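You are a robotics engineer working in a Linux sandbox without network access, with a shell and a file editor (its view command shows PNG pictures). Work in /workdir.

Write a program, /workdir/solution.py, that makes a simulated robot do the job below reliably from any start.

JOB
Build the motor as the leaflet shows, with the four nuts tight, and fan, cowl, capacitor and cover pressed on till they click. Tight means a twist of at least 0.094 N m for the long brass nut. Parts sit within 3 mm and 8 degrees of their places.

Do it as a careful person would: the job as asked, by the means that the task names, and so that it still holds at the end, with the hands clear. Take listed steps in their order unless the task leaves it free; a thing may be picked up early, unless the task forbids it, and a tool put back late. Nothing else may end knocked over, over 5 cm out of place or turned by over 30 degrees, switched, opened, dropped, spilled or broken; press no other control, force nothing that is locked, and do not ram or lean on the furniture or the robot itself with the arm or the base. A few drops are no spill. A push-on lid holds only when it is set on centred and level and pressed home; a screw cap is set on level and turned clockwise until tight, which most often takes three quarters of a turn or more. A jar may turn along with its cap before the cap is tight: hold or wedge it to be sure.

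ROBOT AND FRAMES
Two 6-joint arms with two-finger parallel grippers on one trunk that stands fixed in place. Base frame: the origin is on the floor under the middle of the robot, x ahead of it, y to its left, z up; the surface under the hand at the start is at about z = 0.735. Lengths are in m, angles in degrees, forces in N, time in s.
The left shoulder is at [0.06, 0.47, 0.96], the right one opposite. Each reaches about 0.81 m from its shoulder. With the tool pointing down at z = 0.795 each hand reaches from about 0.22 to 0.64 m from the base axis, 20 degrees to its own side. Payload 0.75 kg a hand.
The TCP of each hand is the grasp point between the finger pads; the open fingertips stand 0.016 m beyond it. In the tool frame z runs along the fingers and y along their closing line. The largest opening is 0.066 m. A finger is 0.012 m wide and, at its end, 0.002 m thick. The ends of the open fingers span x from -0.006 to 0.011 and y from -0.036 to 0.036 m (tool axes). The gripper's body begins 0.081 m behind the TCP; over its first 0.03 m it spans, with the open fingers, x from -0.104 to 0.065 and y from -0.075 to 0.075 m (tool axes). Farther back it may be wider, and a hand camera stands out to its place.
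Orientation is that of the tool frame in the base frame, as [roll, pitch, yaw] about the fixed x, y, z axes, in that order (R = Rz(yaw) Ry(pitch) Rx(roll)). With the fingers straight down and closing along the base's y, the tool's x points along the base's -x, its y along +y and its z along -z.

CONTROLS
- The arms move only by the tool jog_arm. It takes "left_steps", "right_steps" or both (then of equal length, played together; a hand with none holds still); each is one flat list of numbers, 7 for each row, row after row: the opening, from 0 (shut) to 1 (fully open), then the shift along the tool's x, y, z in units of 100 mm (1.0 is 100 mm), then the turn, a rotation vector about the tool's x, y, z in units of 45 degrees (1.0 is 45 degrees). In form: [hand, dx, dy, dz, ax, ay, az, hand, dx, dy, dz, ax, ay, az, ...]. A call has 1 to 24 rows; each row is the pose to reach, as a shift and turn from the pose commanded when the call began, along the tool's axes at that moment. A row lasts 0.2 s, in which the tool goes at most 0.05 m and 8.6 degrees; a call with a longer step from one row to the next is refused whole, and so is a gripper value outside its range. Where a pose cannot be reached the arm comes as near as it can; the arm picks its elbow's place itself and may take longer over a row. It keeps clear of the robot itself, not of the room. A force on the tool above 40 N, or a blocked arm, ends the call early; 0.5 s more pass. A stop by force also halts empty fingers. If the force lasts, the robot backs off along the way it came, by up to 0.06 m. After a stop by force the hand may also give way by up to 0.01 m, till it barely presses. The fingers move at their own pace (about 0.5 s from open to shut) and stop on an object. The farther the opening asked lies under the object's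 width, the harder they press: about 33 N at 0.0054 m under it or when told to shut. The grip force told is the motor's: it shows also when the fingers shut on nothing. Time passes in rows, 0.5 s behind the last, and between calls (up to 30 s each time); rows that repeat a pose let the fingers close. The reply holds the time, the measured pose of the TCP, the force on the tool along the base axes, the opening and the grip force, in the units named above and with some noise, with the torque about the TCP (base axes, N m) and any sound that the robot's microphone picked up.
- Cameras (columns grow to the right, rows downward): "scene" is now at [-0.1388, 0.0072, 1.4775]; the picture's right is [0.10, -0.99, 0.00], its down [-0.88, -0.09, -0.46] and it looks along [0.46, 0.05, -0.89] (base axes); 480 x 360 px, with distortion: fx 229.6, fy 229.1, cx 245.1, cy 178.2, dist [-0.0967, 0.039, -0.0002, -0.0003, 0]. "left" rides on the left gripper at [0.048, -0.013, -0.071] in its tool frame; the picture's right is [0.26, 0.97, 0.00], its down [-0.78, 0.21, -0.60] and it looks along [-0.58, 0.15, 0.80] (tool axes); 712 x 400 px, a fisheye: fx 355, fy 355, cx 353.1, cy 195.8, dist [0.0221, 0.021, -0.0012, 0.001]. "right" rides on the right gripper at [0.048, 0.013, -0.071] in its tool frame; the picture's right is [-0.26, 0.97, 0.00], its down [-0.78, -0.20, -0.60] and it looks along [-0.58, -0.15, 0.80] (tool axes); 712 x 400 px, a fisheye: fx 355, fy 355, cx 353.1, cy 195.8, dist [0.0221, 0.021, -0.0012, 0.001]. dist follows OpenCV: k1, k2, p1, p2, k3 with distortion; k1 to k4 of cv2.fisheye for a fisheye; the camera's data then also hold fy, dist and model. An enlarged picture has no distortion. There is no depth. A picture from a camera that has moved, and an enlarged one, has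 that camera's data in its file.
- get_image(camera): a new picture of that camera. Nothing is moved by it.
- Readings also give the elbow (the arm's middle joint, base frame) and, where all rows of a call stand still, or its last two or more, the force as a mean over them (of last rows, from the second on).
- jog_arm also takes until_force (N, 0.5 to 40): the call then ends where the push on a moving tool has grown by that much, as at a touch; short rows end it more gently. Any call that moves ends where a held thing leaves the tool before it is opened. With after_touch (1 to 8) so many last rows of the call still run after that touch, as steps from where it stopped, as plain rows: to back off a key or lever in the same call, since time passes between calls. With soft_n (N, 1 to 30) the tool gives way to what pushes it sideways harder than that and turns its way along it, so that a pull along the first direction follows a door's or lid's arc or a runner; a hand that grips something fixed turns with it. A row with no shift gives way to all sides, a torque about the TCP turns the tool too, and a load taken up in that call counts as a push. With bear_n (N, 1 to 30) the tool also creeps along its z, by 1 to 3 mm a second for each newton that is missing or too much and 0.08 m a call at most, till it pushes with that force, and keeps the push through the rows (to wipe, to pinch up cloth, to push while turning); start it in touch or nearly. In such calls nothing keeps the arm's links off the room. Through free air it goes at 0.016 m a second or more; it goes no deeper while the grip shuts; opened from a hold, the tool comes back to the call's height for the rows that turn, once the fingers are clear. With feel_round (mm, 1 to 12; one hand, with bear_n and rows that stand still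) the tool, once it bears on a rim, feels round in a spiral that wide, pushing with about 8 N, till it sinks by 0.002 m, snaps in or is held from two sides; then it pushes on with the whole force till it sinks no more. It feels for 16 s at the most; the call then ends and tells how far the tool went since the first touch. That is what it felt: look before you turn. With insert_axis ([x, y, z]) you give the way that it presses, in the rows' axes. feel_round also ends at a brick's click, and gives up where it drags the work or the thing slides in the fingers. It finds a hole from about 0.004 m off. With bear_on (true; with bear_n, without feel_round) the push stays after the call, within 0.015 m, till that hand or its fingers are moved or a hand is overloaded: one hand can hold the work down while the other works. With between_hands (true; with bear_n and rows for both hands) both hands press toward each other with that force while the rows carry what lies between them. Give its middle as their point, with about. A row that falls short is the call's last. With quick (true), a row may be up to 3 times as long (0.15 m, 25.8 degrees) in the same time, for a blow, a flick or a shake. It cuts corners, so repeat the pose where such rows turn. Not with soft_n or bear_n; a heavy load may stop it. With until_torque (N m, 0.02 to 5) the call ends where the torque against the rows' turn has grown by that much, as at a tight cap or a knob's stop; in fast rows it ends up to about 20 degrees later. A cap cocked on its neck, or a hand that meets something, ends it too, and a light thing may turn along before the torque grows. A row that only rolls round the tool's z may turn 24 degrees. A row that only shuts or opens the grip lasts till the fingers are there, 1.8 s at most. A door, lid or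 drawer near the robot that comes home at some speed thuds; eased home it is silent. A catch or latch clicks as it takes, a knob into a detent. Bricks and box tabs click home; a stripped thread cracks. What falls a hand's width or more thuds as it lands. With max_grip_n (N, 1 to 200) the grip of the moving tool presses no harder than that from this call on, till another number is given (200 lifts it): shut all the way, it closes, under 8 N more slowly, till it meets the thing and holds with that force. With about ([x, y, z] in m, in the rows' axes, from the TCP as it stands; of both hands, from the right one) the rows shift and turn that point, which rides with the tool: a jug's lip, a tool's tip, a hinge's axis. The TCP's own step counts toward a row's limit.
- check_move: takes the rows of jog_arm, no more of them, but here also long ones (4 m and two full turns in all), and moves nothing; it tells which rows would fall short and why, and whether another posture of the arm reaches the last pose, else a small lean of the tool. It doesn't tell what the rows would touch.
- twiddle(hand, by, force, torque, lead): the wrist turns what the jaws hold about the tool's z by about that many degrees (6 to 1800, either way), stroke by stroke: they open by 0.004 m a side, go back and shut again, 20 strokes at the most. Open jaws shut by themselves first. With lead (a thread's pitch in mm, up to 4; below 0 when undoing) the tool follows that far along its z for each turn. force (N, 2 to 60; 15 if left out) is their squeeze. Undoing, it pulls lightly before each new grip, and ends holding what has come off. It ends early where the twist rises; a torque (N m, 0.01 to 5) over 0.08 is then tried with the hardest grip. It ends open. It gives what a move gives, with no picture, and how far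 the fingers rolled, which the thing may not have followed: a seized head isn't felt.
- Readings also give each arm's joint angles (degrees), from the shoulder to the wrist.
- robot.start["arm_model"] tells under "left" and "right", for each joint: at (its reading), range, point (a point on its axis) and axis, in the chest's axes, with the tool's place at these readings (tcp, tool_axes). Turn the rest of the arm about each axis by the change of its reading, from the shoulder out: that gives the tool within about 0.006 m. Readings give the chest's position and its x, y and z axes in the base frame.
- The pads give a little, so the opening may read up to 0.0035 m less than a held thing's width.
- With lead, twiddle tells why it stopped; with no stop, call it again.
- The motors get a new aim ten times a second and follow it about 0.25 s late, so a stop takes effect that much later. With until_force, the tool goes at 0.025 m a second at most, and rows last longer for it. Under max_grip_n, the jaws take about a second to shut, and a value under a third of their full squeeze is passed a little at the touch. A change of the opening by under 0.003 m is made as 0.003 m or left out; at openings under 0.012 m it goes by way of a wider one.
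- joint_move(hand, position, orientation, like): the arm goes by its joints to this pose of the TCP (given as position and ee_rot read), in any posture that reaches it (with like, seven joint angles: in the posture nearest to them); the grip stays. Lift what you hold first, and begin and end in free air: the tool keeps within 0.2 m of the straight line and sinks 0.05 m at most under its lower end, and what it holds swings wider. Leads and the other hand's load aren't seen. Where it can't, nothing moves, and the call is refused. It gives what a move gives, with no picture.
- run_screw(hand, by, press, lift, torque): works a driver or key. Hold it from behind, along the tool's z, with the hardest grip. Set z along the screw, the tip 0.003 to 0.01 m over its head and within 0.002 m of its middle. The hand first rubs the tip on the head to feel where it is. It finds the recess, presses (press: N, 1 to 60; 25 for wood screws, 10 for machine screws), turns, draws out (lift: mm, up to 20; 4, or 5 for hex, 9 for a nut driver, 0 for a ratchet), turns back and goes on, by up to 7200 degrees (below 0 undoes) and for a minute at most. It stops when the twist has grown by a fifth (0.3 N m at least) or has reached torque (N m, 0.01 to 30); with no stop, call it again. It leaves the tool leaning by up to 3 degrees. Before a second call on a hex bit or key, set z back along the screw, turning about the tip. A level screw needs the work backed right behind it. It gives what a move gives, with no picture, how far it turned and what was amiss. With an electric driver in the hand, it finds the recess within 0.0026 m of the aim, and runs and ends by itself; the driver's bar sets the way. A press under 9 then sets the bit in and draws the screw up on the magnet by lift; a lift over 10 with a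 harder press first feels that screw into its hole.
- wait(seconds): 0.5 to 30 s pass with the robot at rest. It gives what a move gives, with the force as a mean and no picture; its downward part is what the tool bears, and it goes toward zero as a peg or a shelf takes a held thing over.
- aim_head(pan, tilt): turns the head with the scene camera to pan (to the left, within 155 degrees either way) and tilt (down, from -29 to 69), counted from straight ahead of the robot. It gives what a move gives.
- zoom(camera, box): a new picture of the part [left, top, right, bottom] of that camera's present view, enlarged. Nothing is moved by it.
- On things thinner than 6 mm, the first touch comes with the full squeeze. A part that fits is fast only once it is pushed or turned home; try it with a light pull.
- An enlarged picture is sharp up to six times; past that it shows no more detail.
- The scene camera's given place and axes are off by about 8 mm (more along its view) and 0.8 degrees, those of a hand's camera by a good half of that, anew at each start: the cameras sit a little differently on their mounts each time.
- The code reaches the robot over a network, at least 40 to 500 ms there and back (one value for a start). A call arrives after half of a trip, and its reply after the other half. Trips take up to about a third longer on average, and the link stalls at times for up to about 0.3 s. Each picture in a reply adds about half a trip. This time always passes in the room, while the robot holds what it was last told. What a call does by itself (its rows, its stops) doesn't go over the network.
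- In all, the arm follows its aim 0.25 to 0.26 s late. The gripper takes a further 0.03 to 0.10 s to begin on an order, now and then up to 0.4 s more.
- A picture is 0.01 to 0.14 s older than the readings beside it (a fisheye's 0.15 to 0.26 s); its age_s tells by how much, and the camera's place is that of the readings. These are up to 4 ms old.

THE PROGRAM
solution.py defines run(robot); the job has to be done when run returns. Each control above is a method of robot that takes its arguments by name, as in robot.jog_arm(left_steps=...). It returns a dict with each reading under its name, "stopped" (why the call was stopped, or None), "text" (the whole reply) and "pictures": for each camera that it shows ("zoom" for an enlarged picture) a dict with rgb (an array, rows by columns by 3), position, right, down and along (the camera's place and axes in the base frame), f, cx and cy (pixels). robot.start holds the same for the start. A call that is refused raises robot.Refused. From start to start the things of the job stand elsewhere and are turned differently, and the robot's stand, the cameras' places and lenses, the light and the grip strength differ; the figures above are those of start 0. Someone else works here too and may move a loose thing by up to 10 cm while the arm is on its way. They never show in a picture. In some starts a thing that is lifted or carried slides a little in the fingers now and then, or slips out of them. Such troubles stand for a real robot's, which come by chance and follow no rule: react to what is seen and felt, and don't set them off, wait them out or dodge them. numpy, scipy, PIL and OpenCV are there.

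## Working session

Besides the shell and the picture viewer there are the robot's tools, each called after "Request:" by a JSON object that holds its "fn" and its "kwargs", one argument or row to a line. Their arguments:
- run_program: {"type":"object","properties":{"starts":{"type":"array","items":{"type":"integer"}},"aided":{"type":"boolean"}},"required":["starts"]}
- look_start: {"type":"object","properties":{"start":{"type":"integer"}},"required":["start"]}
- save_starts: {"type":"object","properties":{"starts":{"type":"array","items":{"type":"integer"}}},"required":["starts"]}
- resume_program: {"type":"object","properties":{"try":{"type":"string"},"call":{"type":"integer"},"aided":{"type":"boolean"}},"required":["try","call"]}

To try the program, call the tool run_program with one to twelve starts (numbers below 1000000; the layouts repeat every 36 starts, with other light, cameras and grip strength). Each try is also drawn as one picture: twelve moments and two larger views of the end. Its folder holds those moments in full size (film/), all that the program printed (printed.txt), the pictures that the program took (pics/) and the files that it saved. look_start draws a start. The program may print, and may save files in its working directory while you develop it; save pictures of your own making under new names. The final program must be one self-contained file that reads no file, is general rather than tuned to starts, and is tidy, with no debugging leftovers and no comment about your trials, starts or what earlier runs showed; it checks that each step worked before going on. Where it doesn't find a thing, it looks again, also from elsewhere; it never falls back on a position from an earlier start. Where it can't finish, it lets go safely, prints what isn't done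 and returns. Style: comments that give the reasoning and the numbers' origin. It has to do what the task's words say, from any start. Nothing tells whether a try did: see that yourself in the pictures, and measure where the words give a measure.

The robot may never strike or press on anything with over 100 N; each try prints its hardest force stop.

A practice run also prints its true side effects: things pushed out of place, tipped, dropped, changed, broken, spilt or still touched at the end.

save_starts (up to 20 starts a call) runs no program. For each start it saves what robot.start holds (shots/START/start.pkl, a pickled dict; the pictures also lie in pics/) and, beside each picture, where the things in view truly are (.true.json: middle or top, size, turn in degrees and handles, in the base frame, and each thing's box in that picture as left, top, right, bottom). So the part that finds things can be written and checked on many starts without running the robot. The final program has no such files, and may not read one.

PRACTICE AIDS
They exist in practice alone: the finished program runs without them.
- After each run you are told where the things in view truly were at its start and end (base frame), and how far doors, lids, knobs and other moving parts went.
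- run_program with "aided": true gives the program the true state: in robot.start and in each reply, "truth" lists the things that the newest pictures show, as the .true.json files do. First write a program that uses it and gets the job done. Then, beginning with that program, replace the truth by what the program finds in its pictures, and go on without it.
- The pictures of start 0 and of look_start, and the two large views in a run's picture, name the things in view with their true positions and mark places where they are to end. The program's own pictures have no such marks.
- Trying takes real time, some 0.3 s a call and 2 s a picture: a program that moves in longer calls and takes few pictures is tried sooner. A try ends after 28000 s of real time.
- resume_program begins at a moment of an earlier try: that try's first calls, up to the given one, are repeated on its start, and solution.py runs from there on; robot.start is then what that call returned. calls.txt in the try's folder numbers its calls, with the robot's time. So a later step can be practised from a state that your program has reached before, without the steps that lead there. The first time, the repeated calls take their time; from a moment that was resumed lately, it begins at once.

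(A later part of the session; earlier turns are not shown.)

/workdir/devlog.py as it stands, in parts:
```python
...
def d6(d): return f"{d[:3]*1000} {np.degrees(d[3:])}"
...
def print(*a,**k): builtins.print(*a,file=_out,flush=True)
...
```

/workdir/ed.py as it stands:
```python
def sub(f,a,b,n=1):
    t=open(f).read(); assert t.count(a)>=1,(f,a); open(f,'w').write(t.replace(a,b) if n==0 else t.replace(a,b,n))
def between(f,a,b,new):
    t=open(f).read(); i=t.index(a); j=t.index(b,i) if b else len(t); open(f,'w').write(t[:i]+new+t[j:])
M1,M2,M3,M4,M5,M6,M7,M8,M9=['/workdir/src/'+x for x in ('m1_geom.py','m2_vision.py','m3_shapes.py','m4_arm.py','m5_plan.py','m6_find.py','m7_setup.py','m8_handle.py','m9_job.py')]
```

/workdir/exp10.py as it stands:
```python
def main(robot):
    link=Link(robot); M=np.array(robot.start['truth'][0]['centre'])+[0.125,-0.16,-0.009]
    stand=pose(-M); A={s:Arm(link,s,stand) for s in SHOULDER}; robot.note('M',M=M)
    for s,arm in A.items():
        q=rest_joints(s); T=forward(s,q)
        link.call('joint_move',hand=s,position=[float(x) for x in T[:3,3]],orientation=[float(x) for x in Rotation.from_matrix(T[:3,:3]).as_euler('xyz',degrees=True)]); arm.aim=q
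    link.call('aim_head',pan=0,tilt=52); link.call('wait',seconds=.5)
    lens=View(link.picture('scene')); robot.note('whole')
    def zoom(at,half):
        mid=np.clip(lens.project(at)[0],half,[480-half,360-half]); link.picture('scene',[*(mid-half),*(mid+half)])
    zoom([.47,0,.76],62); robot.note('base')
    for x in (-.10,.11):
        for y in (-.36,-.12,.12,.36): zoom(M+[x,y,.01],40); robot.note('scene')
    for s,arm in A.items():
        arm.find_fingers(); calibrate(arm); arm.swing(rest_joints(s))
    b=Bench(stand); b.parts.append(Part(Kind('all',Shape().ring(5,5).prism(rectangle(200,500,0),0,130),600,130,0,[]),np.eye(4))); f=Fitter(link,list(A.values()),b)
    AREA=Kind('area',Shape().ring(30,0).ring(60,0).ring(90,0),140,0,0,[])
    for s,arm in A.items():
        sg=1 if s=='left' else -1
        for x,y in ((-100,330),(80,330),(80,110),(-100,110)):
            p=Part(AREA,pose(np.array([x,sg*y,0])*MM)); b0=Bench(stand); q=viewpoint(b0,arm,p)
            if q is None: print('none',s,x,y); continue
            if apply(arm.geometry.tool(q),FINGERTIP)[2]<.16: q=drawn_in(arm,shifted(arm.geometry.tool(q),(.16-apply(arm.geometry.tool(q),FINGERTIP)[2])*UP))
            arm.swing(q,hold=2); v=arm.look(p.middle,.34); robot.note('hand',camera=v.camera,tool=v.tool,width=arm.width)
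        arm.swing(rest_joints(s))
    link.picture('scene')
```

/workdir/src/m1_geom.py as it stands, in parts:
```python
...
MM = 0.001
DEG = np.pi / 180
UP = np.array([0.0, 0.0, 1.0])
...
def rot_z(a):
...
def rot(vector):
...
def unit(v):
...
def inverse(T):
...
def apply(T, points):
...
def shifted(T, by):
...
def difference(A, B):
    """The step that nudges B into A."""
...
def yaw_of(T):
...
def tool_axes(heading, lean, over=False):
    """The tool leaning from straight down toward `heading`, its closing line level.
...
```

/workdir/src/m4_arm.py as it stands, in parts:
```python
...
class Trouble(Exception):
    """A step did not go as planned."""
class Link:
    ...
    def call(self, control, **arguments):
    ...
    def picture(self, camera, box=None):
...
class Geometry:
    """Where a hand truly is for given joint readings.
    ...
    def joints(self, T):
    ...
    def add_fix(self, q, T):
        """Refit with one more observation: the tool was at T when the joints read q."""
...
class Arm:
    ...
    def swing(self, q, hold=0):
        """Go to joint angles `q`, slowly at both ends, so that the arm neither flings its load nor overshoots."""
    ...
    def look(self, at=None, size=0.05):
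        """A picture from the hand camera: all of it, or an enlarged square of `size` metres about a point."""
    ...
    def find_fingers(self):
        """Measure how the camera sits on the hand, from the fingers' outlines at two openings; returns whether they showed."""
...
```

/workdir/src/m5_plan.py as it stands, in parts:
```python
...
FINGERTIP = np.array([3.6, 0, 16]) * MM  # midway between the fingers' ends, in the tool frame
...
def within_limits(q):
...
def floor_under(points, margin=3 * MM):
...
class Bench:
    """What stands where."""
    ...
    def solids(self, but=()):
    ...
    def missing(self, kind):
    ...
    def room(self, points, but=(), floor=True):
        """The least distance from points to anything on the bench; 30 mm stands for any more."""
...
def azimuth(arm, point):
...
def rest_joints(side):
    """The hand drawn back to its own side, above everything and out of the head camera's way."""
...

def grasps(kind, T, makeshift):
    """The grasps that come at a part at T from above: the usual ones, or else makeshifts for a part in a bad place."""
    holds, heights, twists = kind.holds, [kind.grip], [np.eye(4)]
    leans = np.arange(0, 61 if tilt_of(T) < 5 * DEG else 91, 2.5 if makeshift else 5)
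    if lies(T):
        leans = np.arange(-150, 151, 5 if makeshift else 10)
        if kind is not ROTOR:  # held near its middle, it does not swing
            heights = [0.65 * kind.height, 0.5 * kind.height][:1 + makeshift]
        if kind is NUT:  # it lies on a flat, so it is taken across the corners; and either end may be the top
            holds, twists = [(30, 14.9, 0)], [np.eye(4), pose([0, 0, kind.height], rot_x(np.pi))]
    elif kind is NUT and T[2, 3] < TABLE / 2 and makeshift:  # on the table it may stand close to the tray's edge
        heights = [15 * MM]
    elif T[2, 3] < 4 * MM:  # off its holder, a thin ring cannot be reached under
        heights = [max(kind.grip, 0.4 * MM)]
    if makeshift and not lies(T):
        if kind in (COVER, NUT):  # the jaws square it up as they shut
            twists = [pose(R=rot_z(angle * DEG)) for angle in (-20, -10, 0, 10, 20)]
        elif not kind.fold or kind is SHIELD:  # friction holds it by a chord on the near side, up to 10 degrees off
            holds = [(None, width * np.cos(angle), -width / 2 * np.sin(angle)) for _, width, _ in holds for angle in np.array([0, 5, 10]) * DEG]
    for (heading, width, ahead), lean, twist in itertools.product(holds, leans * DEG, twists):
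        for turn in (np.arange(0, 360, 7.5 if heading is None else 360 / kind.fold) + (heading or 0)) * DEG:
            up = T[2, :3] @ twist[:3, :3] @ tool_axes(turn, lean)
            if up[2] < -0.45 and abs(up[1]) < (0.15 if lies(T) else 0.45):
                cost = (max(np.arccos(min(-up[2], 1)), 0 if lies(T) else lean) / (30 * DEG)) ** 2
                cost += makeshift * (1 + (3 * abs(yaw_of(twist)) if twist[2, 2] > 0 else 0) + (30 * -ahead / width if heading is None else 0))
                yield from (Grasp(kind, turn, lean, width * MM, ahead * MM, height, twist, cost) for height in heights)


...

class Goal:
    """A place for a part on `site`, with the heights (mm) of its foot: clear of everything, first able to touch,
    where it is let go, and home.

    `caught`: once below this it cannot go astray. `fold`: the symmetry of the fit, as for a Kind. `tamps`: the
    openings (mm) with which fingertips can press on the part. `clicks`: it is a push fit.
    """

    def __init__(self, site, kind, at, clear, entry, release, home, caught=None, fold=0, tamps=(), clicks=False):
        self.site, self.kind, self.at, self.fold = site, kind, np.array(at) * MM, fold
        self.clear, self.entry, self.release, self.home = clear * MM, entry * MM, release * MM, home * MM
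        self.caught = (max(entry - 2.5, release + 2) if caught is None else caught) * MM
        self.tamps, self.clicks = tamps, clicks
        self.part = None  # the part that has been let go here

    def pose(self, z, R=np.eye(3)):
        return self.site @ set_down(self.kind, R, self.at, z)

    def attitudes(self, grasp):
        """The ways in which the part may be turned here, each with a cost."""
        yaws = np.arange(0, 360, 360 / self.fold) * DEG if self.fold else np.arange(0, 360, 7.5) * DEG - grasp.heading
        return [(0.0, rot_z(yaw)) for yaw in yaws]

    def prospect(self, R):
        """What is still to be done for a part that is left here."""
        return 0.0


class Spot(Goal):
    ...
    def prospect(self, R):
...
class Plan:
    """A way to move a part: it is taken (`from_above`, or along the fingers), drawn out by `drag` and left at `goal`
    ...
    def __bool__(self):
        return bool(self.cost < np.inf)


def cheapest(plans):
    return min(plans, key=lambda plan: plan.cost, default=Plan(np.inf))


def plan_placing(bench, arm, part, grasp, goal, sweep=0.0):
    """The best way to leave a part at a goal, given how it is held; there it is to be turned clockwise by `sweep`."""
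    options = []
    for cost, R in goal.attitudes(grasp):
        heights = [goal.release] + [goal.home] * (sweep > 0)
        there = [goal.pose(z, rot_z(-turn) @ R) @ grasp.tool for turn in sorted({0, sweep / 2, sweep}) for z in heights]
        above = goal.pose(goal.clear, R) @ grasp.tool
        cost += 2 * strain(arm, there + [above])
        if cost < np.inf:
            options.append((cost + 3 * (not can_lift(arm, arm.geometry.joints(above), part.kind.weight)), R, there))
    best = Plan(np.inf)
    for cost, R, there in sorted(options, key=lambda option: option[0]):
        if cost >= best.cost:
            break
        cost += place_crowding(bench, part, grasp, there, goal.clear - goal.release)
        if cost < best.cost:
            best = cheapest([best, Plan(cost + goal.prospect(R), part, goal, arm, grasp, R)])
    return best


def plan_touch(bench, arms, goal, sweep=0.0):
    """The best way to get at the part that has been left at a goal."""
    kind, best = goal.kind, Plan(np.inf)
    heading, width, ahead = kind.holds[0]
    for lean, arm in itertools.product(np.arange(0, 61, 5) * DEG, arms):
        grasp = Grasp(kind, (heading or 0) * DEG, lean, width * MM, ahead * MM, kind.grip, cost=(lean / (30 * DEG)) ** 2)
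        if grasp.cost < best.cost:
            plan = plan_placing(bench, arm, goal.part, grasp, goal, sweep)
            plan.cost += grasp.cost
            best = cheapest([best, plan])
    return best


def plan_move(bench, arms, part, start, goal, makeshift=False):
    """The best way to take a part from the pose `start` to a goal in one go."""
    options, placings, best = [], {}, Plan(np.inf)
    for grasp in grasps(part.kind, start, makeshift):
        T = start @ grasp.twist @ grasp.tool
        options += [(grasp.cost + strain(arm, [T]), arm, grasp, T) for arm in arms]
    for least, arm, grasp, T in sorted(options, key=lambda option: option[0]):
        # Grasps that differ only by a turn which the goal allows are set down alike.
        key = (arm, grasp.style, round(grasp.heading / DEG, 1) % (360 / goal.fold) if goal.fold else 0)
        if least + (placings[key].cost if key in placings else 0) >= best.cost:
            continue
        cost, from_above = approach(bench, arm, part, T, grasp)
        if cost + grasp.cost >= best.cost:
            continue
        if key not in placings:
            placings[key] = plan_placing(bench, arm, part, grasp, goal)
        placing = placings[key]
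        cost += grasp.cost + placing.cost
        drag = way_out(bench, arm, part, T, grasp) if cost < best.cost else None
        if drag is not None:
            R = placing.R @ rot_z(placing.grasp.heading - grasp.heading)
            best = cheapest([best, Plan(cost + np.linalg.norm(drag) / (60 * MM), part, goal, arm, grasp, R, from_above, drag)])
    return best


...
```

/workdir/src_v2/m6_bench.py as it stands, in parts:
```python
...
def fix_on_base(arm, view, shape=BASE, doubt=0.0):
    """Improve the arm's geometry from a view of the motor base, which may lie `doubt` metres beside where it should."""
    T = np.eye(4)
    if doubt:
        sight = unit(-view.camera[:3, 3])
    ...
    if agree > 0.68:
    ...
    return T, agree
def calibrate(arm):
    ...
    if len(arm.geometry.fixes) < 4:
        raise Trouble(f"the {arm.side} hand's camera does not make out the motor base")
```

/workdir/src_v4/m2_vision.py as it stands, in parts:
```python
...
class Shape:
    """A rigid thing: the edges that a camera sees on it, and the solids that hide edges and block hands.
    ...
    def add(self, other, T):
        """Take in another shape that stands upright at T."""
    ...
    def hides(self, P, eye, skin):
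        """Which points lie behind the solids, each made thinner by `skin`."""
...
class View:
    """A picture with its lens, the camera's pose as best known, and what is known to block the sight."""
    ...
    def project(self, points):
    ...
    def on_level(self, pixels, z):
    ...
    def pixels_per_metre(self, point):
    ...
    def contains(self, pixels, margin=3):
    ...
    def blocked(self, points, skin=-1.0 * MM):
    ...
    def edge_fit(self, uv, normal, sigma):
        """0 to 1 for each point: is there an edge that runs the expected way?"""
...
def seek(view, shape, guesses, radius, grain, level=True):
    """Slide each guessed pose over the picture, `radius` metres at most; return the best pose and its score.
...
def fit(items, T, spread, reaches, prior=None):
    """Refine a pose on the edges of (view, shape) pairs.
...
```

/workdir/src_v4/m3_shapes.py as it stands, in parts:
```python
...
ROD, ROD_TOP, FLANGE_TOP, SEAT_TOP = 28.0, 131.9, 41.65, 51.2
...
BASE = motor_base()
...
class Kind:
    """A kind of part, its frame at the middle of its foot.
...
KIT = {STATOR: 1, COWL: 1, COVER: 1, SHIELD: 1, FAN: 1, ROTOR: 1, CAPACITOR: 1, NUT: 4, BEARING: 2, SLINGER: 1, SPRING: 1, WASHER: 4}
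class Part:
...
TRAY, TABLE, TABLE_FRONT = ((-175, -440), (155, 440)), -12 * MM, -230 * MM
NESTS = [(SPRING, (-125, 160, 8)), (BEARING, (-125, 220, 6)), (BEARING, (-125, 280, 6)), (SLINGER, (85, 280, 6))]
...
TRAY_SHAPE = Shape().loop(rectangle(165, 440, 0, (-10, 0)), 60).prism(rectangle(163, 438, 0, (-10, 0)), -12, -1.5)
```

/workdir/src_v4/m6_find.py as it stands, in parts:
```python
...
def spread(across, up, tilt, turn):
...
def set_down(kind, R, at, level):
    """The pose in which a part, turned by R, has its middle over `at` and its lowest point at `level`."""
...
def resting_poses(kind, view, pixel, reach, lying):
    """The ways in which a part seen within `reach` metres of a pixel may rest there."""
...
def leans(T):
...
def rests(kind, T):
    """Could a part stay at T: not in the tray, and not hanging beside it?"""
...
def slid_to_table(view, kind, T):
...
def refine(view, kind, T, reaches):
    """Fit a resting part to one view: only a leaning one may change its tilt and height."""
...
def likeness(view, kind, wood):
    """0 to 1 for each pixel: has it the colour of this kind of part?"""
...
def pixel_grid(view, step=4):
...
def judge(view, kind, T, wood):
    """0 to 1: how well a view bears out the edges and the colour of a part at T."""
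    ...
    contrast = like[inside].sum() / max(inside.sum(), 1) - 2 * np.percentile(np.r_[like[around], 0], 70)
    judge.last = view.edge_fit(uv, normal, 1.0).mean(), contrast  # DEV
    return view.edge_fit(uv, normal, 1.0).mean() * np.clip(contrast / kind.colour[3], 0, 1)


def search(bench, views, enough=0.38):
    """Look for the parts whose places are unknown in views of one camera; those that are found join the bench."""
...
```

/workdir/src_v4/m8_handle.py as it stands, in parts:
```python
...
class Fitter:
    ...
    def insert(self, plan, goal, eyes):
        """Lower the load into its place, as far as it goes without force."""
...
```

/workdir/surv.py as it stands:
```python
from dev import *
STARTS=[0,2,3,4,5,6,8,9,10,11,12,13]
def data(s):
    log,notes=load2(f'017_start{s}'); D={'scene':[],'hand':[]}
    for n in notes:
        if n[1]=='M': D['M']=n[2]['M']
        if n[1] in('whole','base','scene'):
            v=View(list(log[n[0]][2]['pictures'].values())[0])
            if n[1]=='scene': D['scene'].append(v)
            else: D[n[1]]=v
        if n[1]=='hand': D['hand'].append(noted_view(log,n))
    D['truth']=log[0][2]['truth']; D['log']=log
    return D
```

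```bash
cd /workdir; cat > tmp/e2.py <<'E'
import sys; sys.path.insert(0,'/workdir')
from ed import *
# ---- planner: tamps, heights
sub(M5,'''def grasps(kind, T, makeshift):''','''class Tamp(Grasp):
    """The fingertips, `width` apart, on a part's top. When they lean, they touch it with their lowest corners."""

    def __init__(self, kind, lean, width):
        super().__init__(kind, 0, lean, width, 0, kind.height)
        self.pad = FINGERTIP + [6.5 * MM * min(1, lean / (8 * DEG)), 0, 0]
        self.tool[:3, 3] = kind.height * UP - self.tool[:3, :3] @ self.pad
        self.loose = width


def grasps(kind, T, makeshift):''')
between(M5,"class Goal:","    def prospect(",'''class Goal:
    """A place for a part on `site`, with the heights (mm) of its foot: clear of everything, first able to touch,
    where it is let go, and home.

    `caught`: once below this it cannot go astray. `slack`: how far above home it may stay. `fold`: the symmetry of
    the fit, as for a Kind. `tamps`: the openings (mm) with which fingertips can press on the part. `clicks`: it is
    a push fit. `onto`: the goal of a part that it goes over, and that may lean.
    """

    def __init__(self, site, kind, at, clear, entry, release, home, caught=None, slack=1.2, fold=0, tamps=(), clicks=False, onto=None):
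        self.site, self.kind, self.at, self.fold = site, kind, np.array(at) * MM, fold
        self.clear, self.entry, self.release, self.home = clear * MM, entry * MM, release * MM, home * MM
        self.caught, self.slack = (max(entry - 2.5, release + 2) if caught is None else caught) * MM, slack * MM
        self.tamps, self.clicks, self.onto = tamps, clicks, onto
        self.part, self.plan = None, None  # the part that has been let go here, and how
        self.seen = None  # its pose on the site when last seen
        self.seated = self.stuck = False

    def pose(self, z, R=np.eye(3)):
        return self.site @ set_down(self.kind, R, self.at, z)

    def attitudes(self, grasp):
        """The ways in which the part may be turned here, each with a cost."""
        if self.fold and not isinstance(grasp, Tamp):
            return [(0.0, rot_z(yaw * DEG)) for yaw in np.arange(0, 360, 360 / self.fold)]
        return [(0.0, rot_z(yaw * DEG - grasp.heading)) for yaw in np.arange(0, 360, 7.5)]

''')
sub(M5,'''        return bool(self.cost < np.inf)
''','''        return bool(self.cost < np.inf)

    def tool(self, z, turn=0.0):
        """The tool's pose with the part at the height z, turned clockwise by `turn`."""
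        return self.goal.pose(z, rot_z(-turn) @ self.R) @ self.grasp.tool
''')
between(M5,"def plan_placing(","        above = goal.pose(",'''def plan_placing(bench, arm, part, grasp, goal, heights=None, sweep=0.0):
    """The best way to have a part at a goal, given how it is held: at these heights, and turned by up to `sweep`."""
    options, heights = [], heights or [goal.release]
    for cost, R in goal.attitudes(grasp):
        there = [goal.pose(z, rot_z(-turn) @ R) @ grasp.tool for turn in sorted({0, sweep / 2, sweep}) for z in heights]
''')
sub(M5,"there, goal.clear - goal.release)","there, goal.clear - heights[0])")
between(M5,"def plan_touch(","def plan_move(",'''def plan_touch(bench, arms, goal, grasp_at, heights, sweep=0.0):
    """The best way to get at the part that has been left at a goal; `grasp_at` gives the grasp for a lean."""
    best = Plan(np.inf)
    for lean, arm in itertools.product(np.arange(0, 61, 5) * DEG, arms):
        cost = (lean / (30 * DEG)) ** 2
        if cost < best.cost:
            plan = plan_placing(bench, arm, goal.part, grasp_at(lean), goal, heights, sweep)
            plan.cost += cost
            best = cheapest([best, plan])
    return best


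''')
# ---- finder
between(M6,"def search(",None,'''def slide(view, kind, guesses, reach, grain):
    """The guessed poses, each slid to where it fits a view best; the best first."""
    slid = [seek(view, kind.shape, [T], reach, grain) for T in guesses]
    return [T for T, _ in sorted(slid, key=lambda found: -found[1])]


def examine(view, kind, guesses, reach, wood):
    """The pose near the guessed ones that a view bears out best, as its score and the pose."""
    slid = [T for T in slide(view, kind, guesses, reach, np.clip(kind.size / 15, 0.7 * MM, 2 * MM)) if leans(T) or rests(kind, T)]
    fitted = [refine(view, kind, T, np.array([2.5, 2, 1.5, 1, 1]) * MM)[0] for T in slid[:6]]
    fitted = [slid_to_table(view, kind, T) if leans(T) else T for T in fitted]
    return max([(judge(view, kind, T, wood), T) for T in fitted], key=lambda found: found[0], default=(0, None))


class Search:
    """A search for the parts whose places are unknown, in views of one camera. Those that are found join the bench."""

    def __init__(self, bench, views):
        self.bench, self.views = bench, views
        self.floors, self.free, wood, anything = [], [], [], []
        for view in views:
            view.blockers += bench.solids() + bench.fixed[1:]
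            grid = pixel_grid(view).reshape(-1, 2)
            floor = view.on_level(grid, 0)
            self.floors.append(floor)
            self.free.append(~view.blocked(floor, -2.5 * MM) & (floor_under(floor, 0.14) == 0) & (floor[:, 0] > TABLE_FRONT))
            view.blockers.append((TRAY_SHAPE, np.eye(4)))
            anything.append(view.tone[grid[:, 1], grid[:, 0]])
            wood.append(anything[-1][self.free[-1] & (floor_under(floor) == 0)])
        self.wood = 2 * np.log(np.median(np.vstack(wood if sum(map(len, wood)) > 30 else anything), axis=0))

    def seeds(self, kind):
        """The best-seen patches of the kind's colour, as views and pixels."""
        found = []
        for view, floor, clear in zip(self.views, self.floors, self.free):
            grid = pixel_grid(view)
            if clear.any():
                radius = min(kind.size, 1.3 * kind.radius) * view.pixels_per_metre(np.median(floor[clear], axis=0)) / 4
                like = likeness(view, kind, self.wood)[grid[..., 1], grid[..., 0]] * clear.reshape(grid.shape[:2])
                mass = cv2.GaussianBlur(like.astype(np.float32), (0, 0), 0.6 * radius, borderType=cv2.BORDER_CONSTANT)
                mass -= cv2.GaussianBlur(like.astype(np.float32), (0, 0), 2 * radius)
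                for row, column in np.argwhere((mass == cv2.dilate(mass, np.ones((5, 5)))) & (mass > kind.colour[3] / 5)):
                    aside = np.abs(grid[row, column] / view.rgb.shape[1::-1] - 0.5).max()
                    found.append((mass[row, column] * (1 - aside), view, grid[row, column]))
        kept = []
        for _, view, pixel in sorted(found, key=lambda seed: -seed[0]):
            at = view.on_level(pixel, kind.height / 2)[0]
            if all(np.linalg.norm(at - other) > max(kind.size, 15 * MM) for *_, other in kept):
                kept.append((view, pixel, at))
        return [seed[:2] for seed in kept[:self.bench.missing(kind) + 5]]

    def at_seed(self, kind, view, pixel):
        reach = max(9 * MM, 0.6 * kind.size)
        found = examine(view, kind, resting_poses(kind, view, pixel, reach, False), reach, self.wood)
        if kind.lies and found[0] < 0.55:
            score, T = examine(view, kind, resting_poses(kind, view, pixel, reach, True), reach, self.wood)
            found = (score - 0.05, T) if score - 0.05 > found[0] else found
        return found

    def confirm(self, part):
        """The score of a part where it is believed to be; its pose changes only if that is clearly off."""
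        score, T = max([examine(view, part.kind, [part.pose], 5 * MM, self.wood) for view in self.views
                        if view.contains(view.project(part.middle))[0]], key=lambda found: found[0], default=(0, None))
        if score > 0.25 and np.linalg.norm(apply(T, part.kind.middle) - part.middle) > 3 * MM:
            part.pose = T
        return score

    def admit(self, part):
        if self.bench.missing(part.kind) and self.bench.room(part.middle[None], floor=False) > 0:
            self.bench.parts.append(part)
            back = inverse(part.pose)
            for view, floor, free in zip(self.views, self.floors, self.free):
                view.blockers.append((part.kind.shape, part.pose))
                free &= ~part.kind.shape.hides(apply(back, floor), apply(back, view.camera[:3, 3]), -2.5 * MM)

    def run(self, believed, enough):
        """Admit what scores `enough`, or a little less where it was believed to be; returns the doubtful finds."""
        hints = []
        # Big parts come before small ones, as what has been found explains its patch of colour.
        for kind in KIT:
            for part in believed:
                if part.kind is kind:
                    part.score = self.confirm(part)
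                    self.admit(part) if part.score > enough - 0.12 else hints.append(part)
            finds = [self.at_seed(kind, *seed) for seed in self.seeds(kind)] if self.bench.missing(kind) else []
            for score, T in sorted(finds, key=lambda found: -found[0]):
                if score > 0.15:
                    part = Part(kind, T)
                    part.score = score  # DEV
                    self.admit(part) if score > enough else hints.append(part)
        return hints
''')
sub(M6,"    judge.last = view.edge_fit(uv, normal, 1.0).mean(), contrast  # DEV\n","")
E
python3 tmp/e2.py
cat > src/m7_setup.py <<'E'
# ---------------------------------------------------------------- setting up

TRAY_HEIGHT = 0.735 - TABLE  # in the robot's frame, on a table as high as the robot's description says


class Head:
    """The head camera. It finds the motor base, and so its own place in the bench frame."""

    def __init__(self, link):
        self.link = link
        for pan, tilt, x, y in ((0, 52, 0.47, 0), (15, 50, 0.45, 0.2), (-15, 50, 0.45, -0.2), (0, 42, 0.6, 0)):
            link.call("aim_head", pan=pan, tilt=tilt)
            link.call("wait", seconds=0.5)
            self.lens, self.to_bench = View(link.picture("scene")), np.eye(4)
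            if self.find_motor(np.array([x, y, TRAY_HEIGHT])):
                return
        raise Trouble("the motor base is not in sight")

    def zoom(self, at, half):
        """An enlarged picture about a point, of `half` pixels of the plain picture to each side."""
        self.lens.camera = self.to_bench @ self.lens.given
        middle = np.clip(self.lens.project(at)[0], half, np.array(self.lens.rgb.shape[1::-1]) - half)
        view = View(self.link.picture("scene", [*(middle - half), *(middle + half)]))
        view.camera = self.to_bench @ view.given
        return view

    def views(self):
        """The tray and the table round it, in eight pictures that are enlarged as far as they stay sharp."""
        return [self.zoom(np.array([x, y, 10]) * MM, 40) for x in (-100, 110) for y in (-360, -120, 120, 360)]

    def find_motor(self, near):
        view = self.zoom(near, 62)
        guesses = [pose(near + [x, y, 0], rot_z(turn * DEG)) for x in (-0.07, 0.07) for y in (-0.12, 0, 0.12) for turn in (-4, 0, 4)]
        T, _ = seek(view, BASE, guesses, 0.1, 2 * MM)
        T, _ = fit([(view, BASE)], T, spread(10, 3, 0.5, 3), np.array([4, 3, 2, 1.5, 1]) * MM)
        self.to_bench = inverse(T)
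        # The tray is nine times as wide as the base, so it fixes the camera's errors much better.
        kit = Shape().add(BASE, np.eye(4)).add(TRAY_SHAPE, np.eye(4))
        for kind, at in NESTS:
            kit.add(kind.shape, pose(np.array(at) * MM))
        X, agree = fit([(view, kit) for view in self.views()], np.eye(4), spread(20, 20, 1.5, 2),
                       np.array([12, 8, 6, 4, 3, 2, 1.5, 1, 0.8]) * MM)
        print("head %.2f" % agree)  # DEV
        self.to_bench = inverse(T @ X)
        return agree > 0.55

    @property
    def stand(self):
        """The robot's base frame in the bench frame, to about 25 mm. Any tilt of the tray is the camera's own."""
        T, eye = inverse(self.to_bench), self.lens.given[:3, 3]
        level = rot(np.cross(T[:3, 2], UP))
        return inverse(pose(eye + level @ (T[:3, 3] - eye), rot_z(yaw_of(level @ T[:3, :3]))))


def fix_on_base(arm, view, doubt):
    """Improve the arm's geometry from a view of the motor base, which may lie `doubt` metres beside where it should."""
    sight = unit(-view.camera[:3, 3])
    guesses = [pose(sight * depth * doubt, rot(sight * roll * doubt))
               for depth in (-0.3, 0, 0.3) for roll in np.linspace(-4, 4, 3 + 2 * int(doubt / (10 * MM)))]
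    T, _ = seek(view, BASE, guesses, doubt, 2 * MM, level=False)
    T, agree = fit([(view, BASE)], T, np.repeat([30 * MM, 5 * DEG], 3), np.array([6, 5, 4, 3, 2, 1.5, 1, 0.7, 0.5]) * MM)
    print("cal", arm.side, round(agree, 2), d6(difference(T, np.eye(4))))  # DEV
    if agree > 0.68:
        arm.geometry.add_fix(view.q, inverse(T) @ view.tool)


def calibrate(arm, stand):
    """Measure how the camera sits on the hand; then look at the motor base from postures that differ in every joint."""
    rest = rest_joints(arm.side)
    if not arm.find_fingers():
        arm.swing(rest + [0, 0, 0, 0, -25 * DEG, 0], hold=2)  # before another background
        if not arm.find_fingers():
            raise Trouble(f"the {arm.side} hand's camera does not make out the fingers")
    arm.geometry = Geometry(arm.side, stand)
    toward, fixes = azimuth(arm, np.zeros(3)), arm.geometry.fixes
    for turn, lean, sight in ((0, 15, 38), (0, 38, 52), (-45, 25, 42), (45, 25, 42), (20, 0, 45), (-20, 8, 22),
                              (30, 40, 52), (-30, 40, 52), (0, 0, 30), (0, 25, 45), (-15, 15, 35)):
        R = tool_axes(toward + turn * DEG, lean * DEG)
        # The fingertips stay 45 mm above the rods, and more while it is not known where they are. The camera sees
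        # the flange at `sight` degrees from straight down.
        tip = (ROD_TOP + (45 if fixes else 70)) * MM * UP
        eye = tip + R @ (arm.eye[:3, 3] - FINGERTIP)
        back = rot_z(toward + turn * DEG) @ [-(eye[2] - FLANGE_TOP * MM) * np.tan(sight * DEG), 0, 0]
        T = pose(tip - R @ FINGERTIP + back - eye * [1, 1, 0], R)
        options = [arm.geometry.joints(shifted(T, rot_z(toward) @ [-nearer * MM, 0, 0])) for nearer in range(0, 90, 10)]
        options = [q for q in options if within_limits(q)]
        if options and len(fixes) < 6:
            arm.swing(options[0], hold=2)
            fix_on_base(arm, arm.look(50 * MM * UP, 0.25 if fixes else 0.32), (55, 20, 15, 10)[min(len(fixes), 3)] * MM)
    arm.swing(rest)
    if len(fixes) < 4:
        raise Trouble(f"the {arm.side} hand's camera does not make out the motor base")
E
cat > tmp/f3.py <<'E'
import sys; sys.path.insert(0,'/workdir')
from surv import *
class L:
    def __init__(s,D): s.D=D
class H(Head):
    def __init__(s,D): s.D=D; s.lens=D['whole']; s.to_bench=np.eye(4); s.ok=s.find_motor(np.array([.47,0,TRAY_HEIGHT]))
    def zoom(s,at,half): return s.D['base']
    def views(s):
        for v in s.D['scene']: v.camera=s.to_bench@v.given; v.blockers=[]
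        return s.D['scene']
for s in [int(a) for a in sys.argv[1:]] or STARTS:
    D=data(s); t=time.time(); h=H(D); print(s,h.ok,d6(difference(inverse(h.stand),pose(D['M']))),'%.0fs'%(time.time()-t))
    b=Bench(pose(-D['M'])); bel=[Part(k,pose(np.array(p)*MM)) for k,p in NESTS]
    hints=Search(b,h.views()).run(bel,.45)
    print('  nests',' '.join('%.2f%s'%(p.score,'*'*(min(np.linalg.norm(p.pose[:3,3]-np.array(a)*MM) for k,a in NESTS)>1e-6)) for p in bel),'| missing',[k.name for k in KIT if b.missing(k)],'| hints',[(p.kind.name[:5],round(p.score,2),(p.pose[:2,3]/MM).astype(int).tolist()) for p in hints if b.missing(p.kind)],'%.0fs'%(time.time()-t),flush=True)
E
(python3 tmp/f3.py 0 2 3 4 5 6 > tmp/o1.txt 2>&1 &) ; python3 tmp/f3.py 8 9 10 11 12 13 > tmp/o2.txt 2>&1; sleep 8; cat tmp/o1.txt tmp/o2.txt
```

```text
head 0.82
0 True [ 6.03 11.4  -2.72] [0.   0.   0.42] 2s
Traceback (most recent call last):
  File "/workdir/tmp/f3.py", line 15, in <module>
    print('  nests',' '.join('%.2f%s'%(p.score,'*'*(min(np.linalg.norm(p.pose[:3,3]-np.array(a)*MM) for k,a in NESTS)>1e-6)) for p in bel),'| missing',[k.name for k in KIT if b.missing(k)],'| hints',[(p.kind.name[:5],round(p.score,2),(p.pose[:2,3]/MM).astype(int).tolist()) for p in hints if b.missing(p.kind)],'%.0fs'%(time.time()-t),flush=True)
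                    ~~~~~~~~^^^^^^^^^^^^^^^^^^^^^^^^^^^^^^^^^^^^^^^^^^^^^^^^^^^^^^^^^^^^^^^^^^^^^^^^^^^^^^^^^^^^^^^^^^^^^^^^^^^^^^^^^^^^^^
  File "/workdir/tmp/f3.py", line 15, in <genexpr>
    print('  nests',' '.join('%.2f%s'%(p.score,'*'*(min(np.linalg.norm(p.pose[:3,3]-np.array(a)*MM) for k,a in NESTS)>1e-6)) for p in bel),'| missing',[k.name for k in KIT if b.missing(k)],'| hints',[(p.kind.name[:5],round(p.score,2),(p.pose[:2,3]/MM).astype(int).tolist()) for p in hints if b.missing(p.kind)],'%.0fs'%(time.time()-t),flush=True)
                                               ~~~^^~~~~~~~~~~~~~~~~~~~~~~~~~~~~~~~~~~~~~~~~~~~~~~~~~~~~~~~~~~~~~~~~~~~~~~~
TypeError: can't multiply sequence by non-int of type 'numpy.bool'
head 0.87
8 True [ 7.9  -2.31 -3.06] [0.   0.   0.07] 2s
Traceback (most recent call last):
  File "/workdir/tmp/f3.py", line 15, in <module>
    print('  nests',' '.join('%.2f%s'%(p.score,'*'*(min(np.linalg.norm(p.pose[:3,3]-np.array(a)*MM) for k,a in NESTS)>1e-6)) for p in bel),'| missing',[k.name for k in KIT if b.missing(k)],'| hints',[(p.kind.name[:5],round(p.score,2),(p.pose[:2,3]/MM).astype(int).tolist()) for p in hints if b.missing(p.kind)],'%.0fs'%(time.time()-t),flush=True)
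                    ~~~~~~~~^^^^^^^^^^^^^^^^^^^^^^^^^^^^^^^^^^^^^^^^^^^^^^^^^^^^^^^^^^^^^^^^^^^^^^^^^^^^^^^^^^^^^^^^^^^^^^^^^^^^^^^^^^^^^^
  File "/workdir/tmp/f3.py", line 15, in <genexpr>
    print('  nests',' '.join('%.2f%s'%(p.score,'*'*(min(np.linalg.norm(p.pose[:3,3]-np.array(a)*MM) for k,a in NESTS)>1e-6)) for p in bel),'| missing',[k.name for k in KIT if b.missing(k)],'| hints',[(p.kind.name[:5],round(p.score,2),(p.pose[:2,3]/MM).astype(int).tolist()) for p in hints if b.missing(p.kind)],'%.0fs'%(time.time()-t),flush=True)
                                               ~~~^^~~~~~~~~~~~~~~~~~~~~~~~~~~~~~~~~~~~~~~~~~~~~~~~~~~~~~~~~~~~~~~~~~~~~~~~
TypeError: can't multiply sequence by non-int of type 'numpy.bool'
```

```bash
cd /workdir; ls; wc -l src/*; cat build.py; cat devlog.py
```

```text
an1.py
an10.py
an11.py
an2.py
an3.py
an4.py
an5.py
an6.py
an7.py
an8.py
an9.py
ba0.py
ba1.py
base1.py
build.py
ci.py
dev.py
devlog.py
ed.py
ef.py
exp1.py
exp10.py
exp2.py
exp3.py
exp4.py
exp5.py
exp6.py
exp7.py
exp8.py
exp9.py
fing.py
kerr.py
kfit.py
kfit2.py
kin.py
lib0.py
mont.py
parts1.py
pics
plant.py
plant2.py
plant3.py
pr.sh
prof.py
runs
sagfit.py
setup0.py
shots
showv.py
solution.py
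src
src_v1
src_v2
src_v3
src_v4
st2.py
start0
stiff.py
surv.py
tmp
  128 src/m1_geom.py
  291 src/m2_vision.py
  180 src/m3_shapes.py
  304 src/m4_arm.py
  549 src/m5_plan.py
  191 src/m6_find.py
   92 src/m7_setup.py
  204 src/m8_handle.py
 1939 total
"""python3 build.py [exp.py ...] [RUN:checkpoint]: concatenates src modules (+ dev logging, an experiment, a saved state) into solution.py"""
import glob,sys,pickle,re
t='\n\n\n'.join(open(f).read().strip('\n') for f in sorted(glob.glob('/workdir/src/m[0-9]_*.py')))+'\n'
if len(sys.argv)>1:
    t+='\n\n'+open('/workdir/devlog.py').read()+'\nSTATE=None\n'
    for f in sys.argv[1:]:
        if ':' in f:
            run,name=f.split(':'); d=glob.glob(f'/workdir/runs/{run}*')[-1]; log,notes=pickle.load(open(d+'/log.pkl','rb'))
            i,_,k=[n for n in notes if n[1]=='checkpoint' and n[2]['name']==name][-1]
            L=[l for l in open(d+'/calls.txt') if re.match(r'\s*\d',l)]; off=len(L)-(len(log)-1)
            print(d.split('/')[-1],'log index',i,'time',log[i][2]['time_s'],'->',L[i+off-1][:100].strip())
            t+=f"\nSTATE={k['state']!r}\n"
        elif '=' in f: t+='\n'+f+'\n'
        else: t+='\n\n'+open(f).read()
open('/workdir/solution.py','w').write(t); compile(t,'s','exec'); print(len(t.split('\n')),'lines')
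import pickle, time, traceback, os, base64, zlib
np.set_printoptions(precision=2, suppress=True, linewidth=200)
def d6(d): return f"{d[:3]*1000} {np.degrees(d[3:])}"
class Log:
    def __init__(s, robot): s.r=robot; s.log=[('start',{},robot.start)]; s.start=robot.start; s.Refused=robot.Refused; s.notes=[]; s.truth={}
    def __getattr__(s, n):
        def f(**k):
            t0=time.time(); rep=getattr(s.r,n)(**k); keep=dict(rep); keep['real']=time.time()-t0
            if rep.get('pictures'): keep['pictures']={c:{a:b for a,b in p.items() if a!='rgb'} for c,p in rep['pictures'].items()}
            s.log.append((n,k,keep)); return rep
        return f
    def note(s, tag, **k): s.notes.append((len(s.log)-1,tag,k))
    def save(s): pickle.dump((s.log,s.notes),open('log.pkl','wb'))
def _globals_by_id(): return {id(v):k for k,v in globals().items() if isinstance(v,(Kind,Shape,Goal,type)) or callable(v)}
def freeze(obj):
    import io; names=_globals_by_id()
    class P(pickle.Pickler):
        def persistent_id(s,o):
            if isinstance(o,Log): return ('robot',)
            if isinstance(o,(Kind,Shape)) and id(o) in names: return ('g',names[id(o)])
            if isinstance(o,type) and o.__module__==Kind.__module__: return ('g',o.__name__)
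            if isinstance(o,np.ndarray) and o.ndim==3 and o.size>50000: return ('z',o.shape,str(o.dtype))
            if isinstance(o,dict) and 'truth' in o: return ('d',pickle.dumps({k:v for k,v in o.items() if k not in('truth','pictures')}))
        def reducer_override(s,o):
            if type(o).__module__==Kind.__module__ and not isinstance(o,type): return (object.__new__,(type(o),),o.__dict__)
            return NotImplemented
    b=io.BytesIO(); P(b,2).dump(obj); return base64.b64encode(zlib.compress(b.getvalue())).decode()
def thaw(text,robot):
    import io
    class U(pickle.Unpickler):
        def persistent_load(s,p): return robot if p[0]=='robot' else globals()[p[1]] if p[0]=='g' else np.zeros(p[1],p[2]) if p[0]=='z' else pickle.loads(p[1])
    return U(io.BytesIO(zlib.decompress(base64.b64decode(text)))).load()
def checkpoint(robot,name,obj):
    robot.wait(seconds=0.5); robot.note('checkpoint',name=name,state=freeze(obj)); robot.save()
def run(robot):
    t0=time.time(); c0=time.process_time(); robot=Log(robot)
    try: main(robot)
    except Exception: print(traceback.format_exc()); say(traceback.format_exc()[-300:])
    robot.save(); say('calls',len(robot.log),'real %.0f cpu %.0f'%(time.time()-t0,time.process_time()-c0))
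import builtins
_out=open('out.txt','w')
def print(*a,**k): builtins.print(*a,file=_out,flush=True)
def say(*a): print(*a); builtins.print(*a)
```

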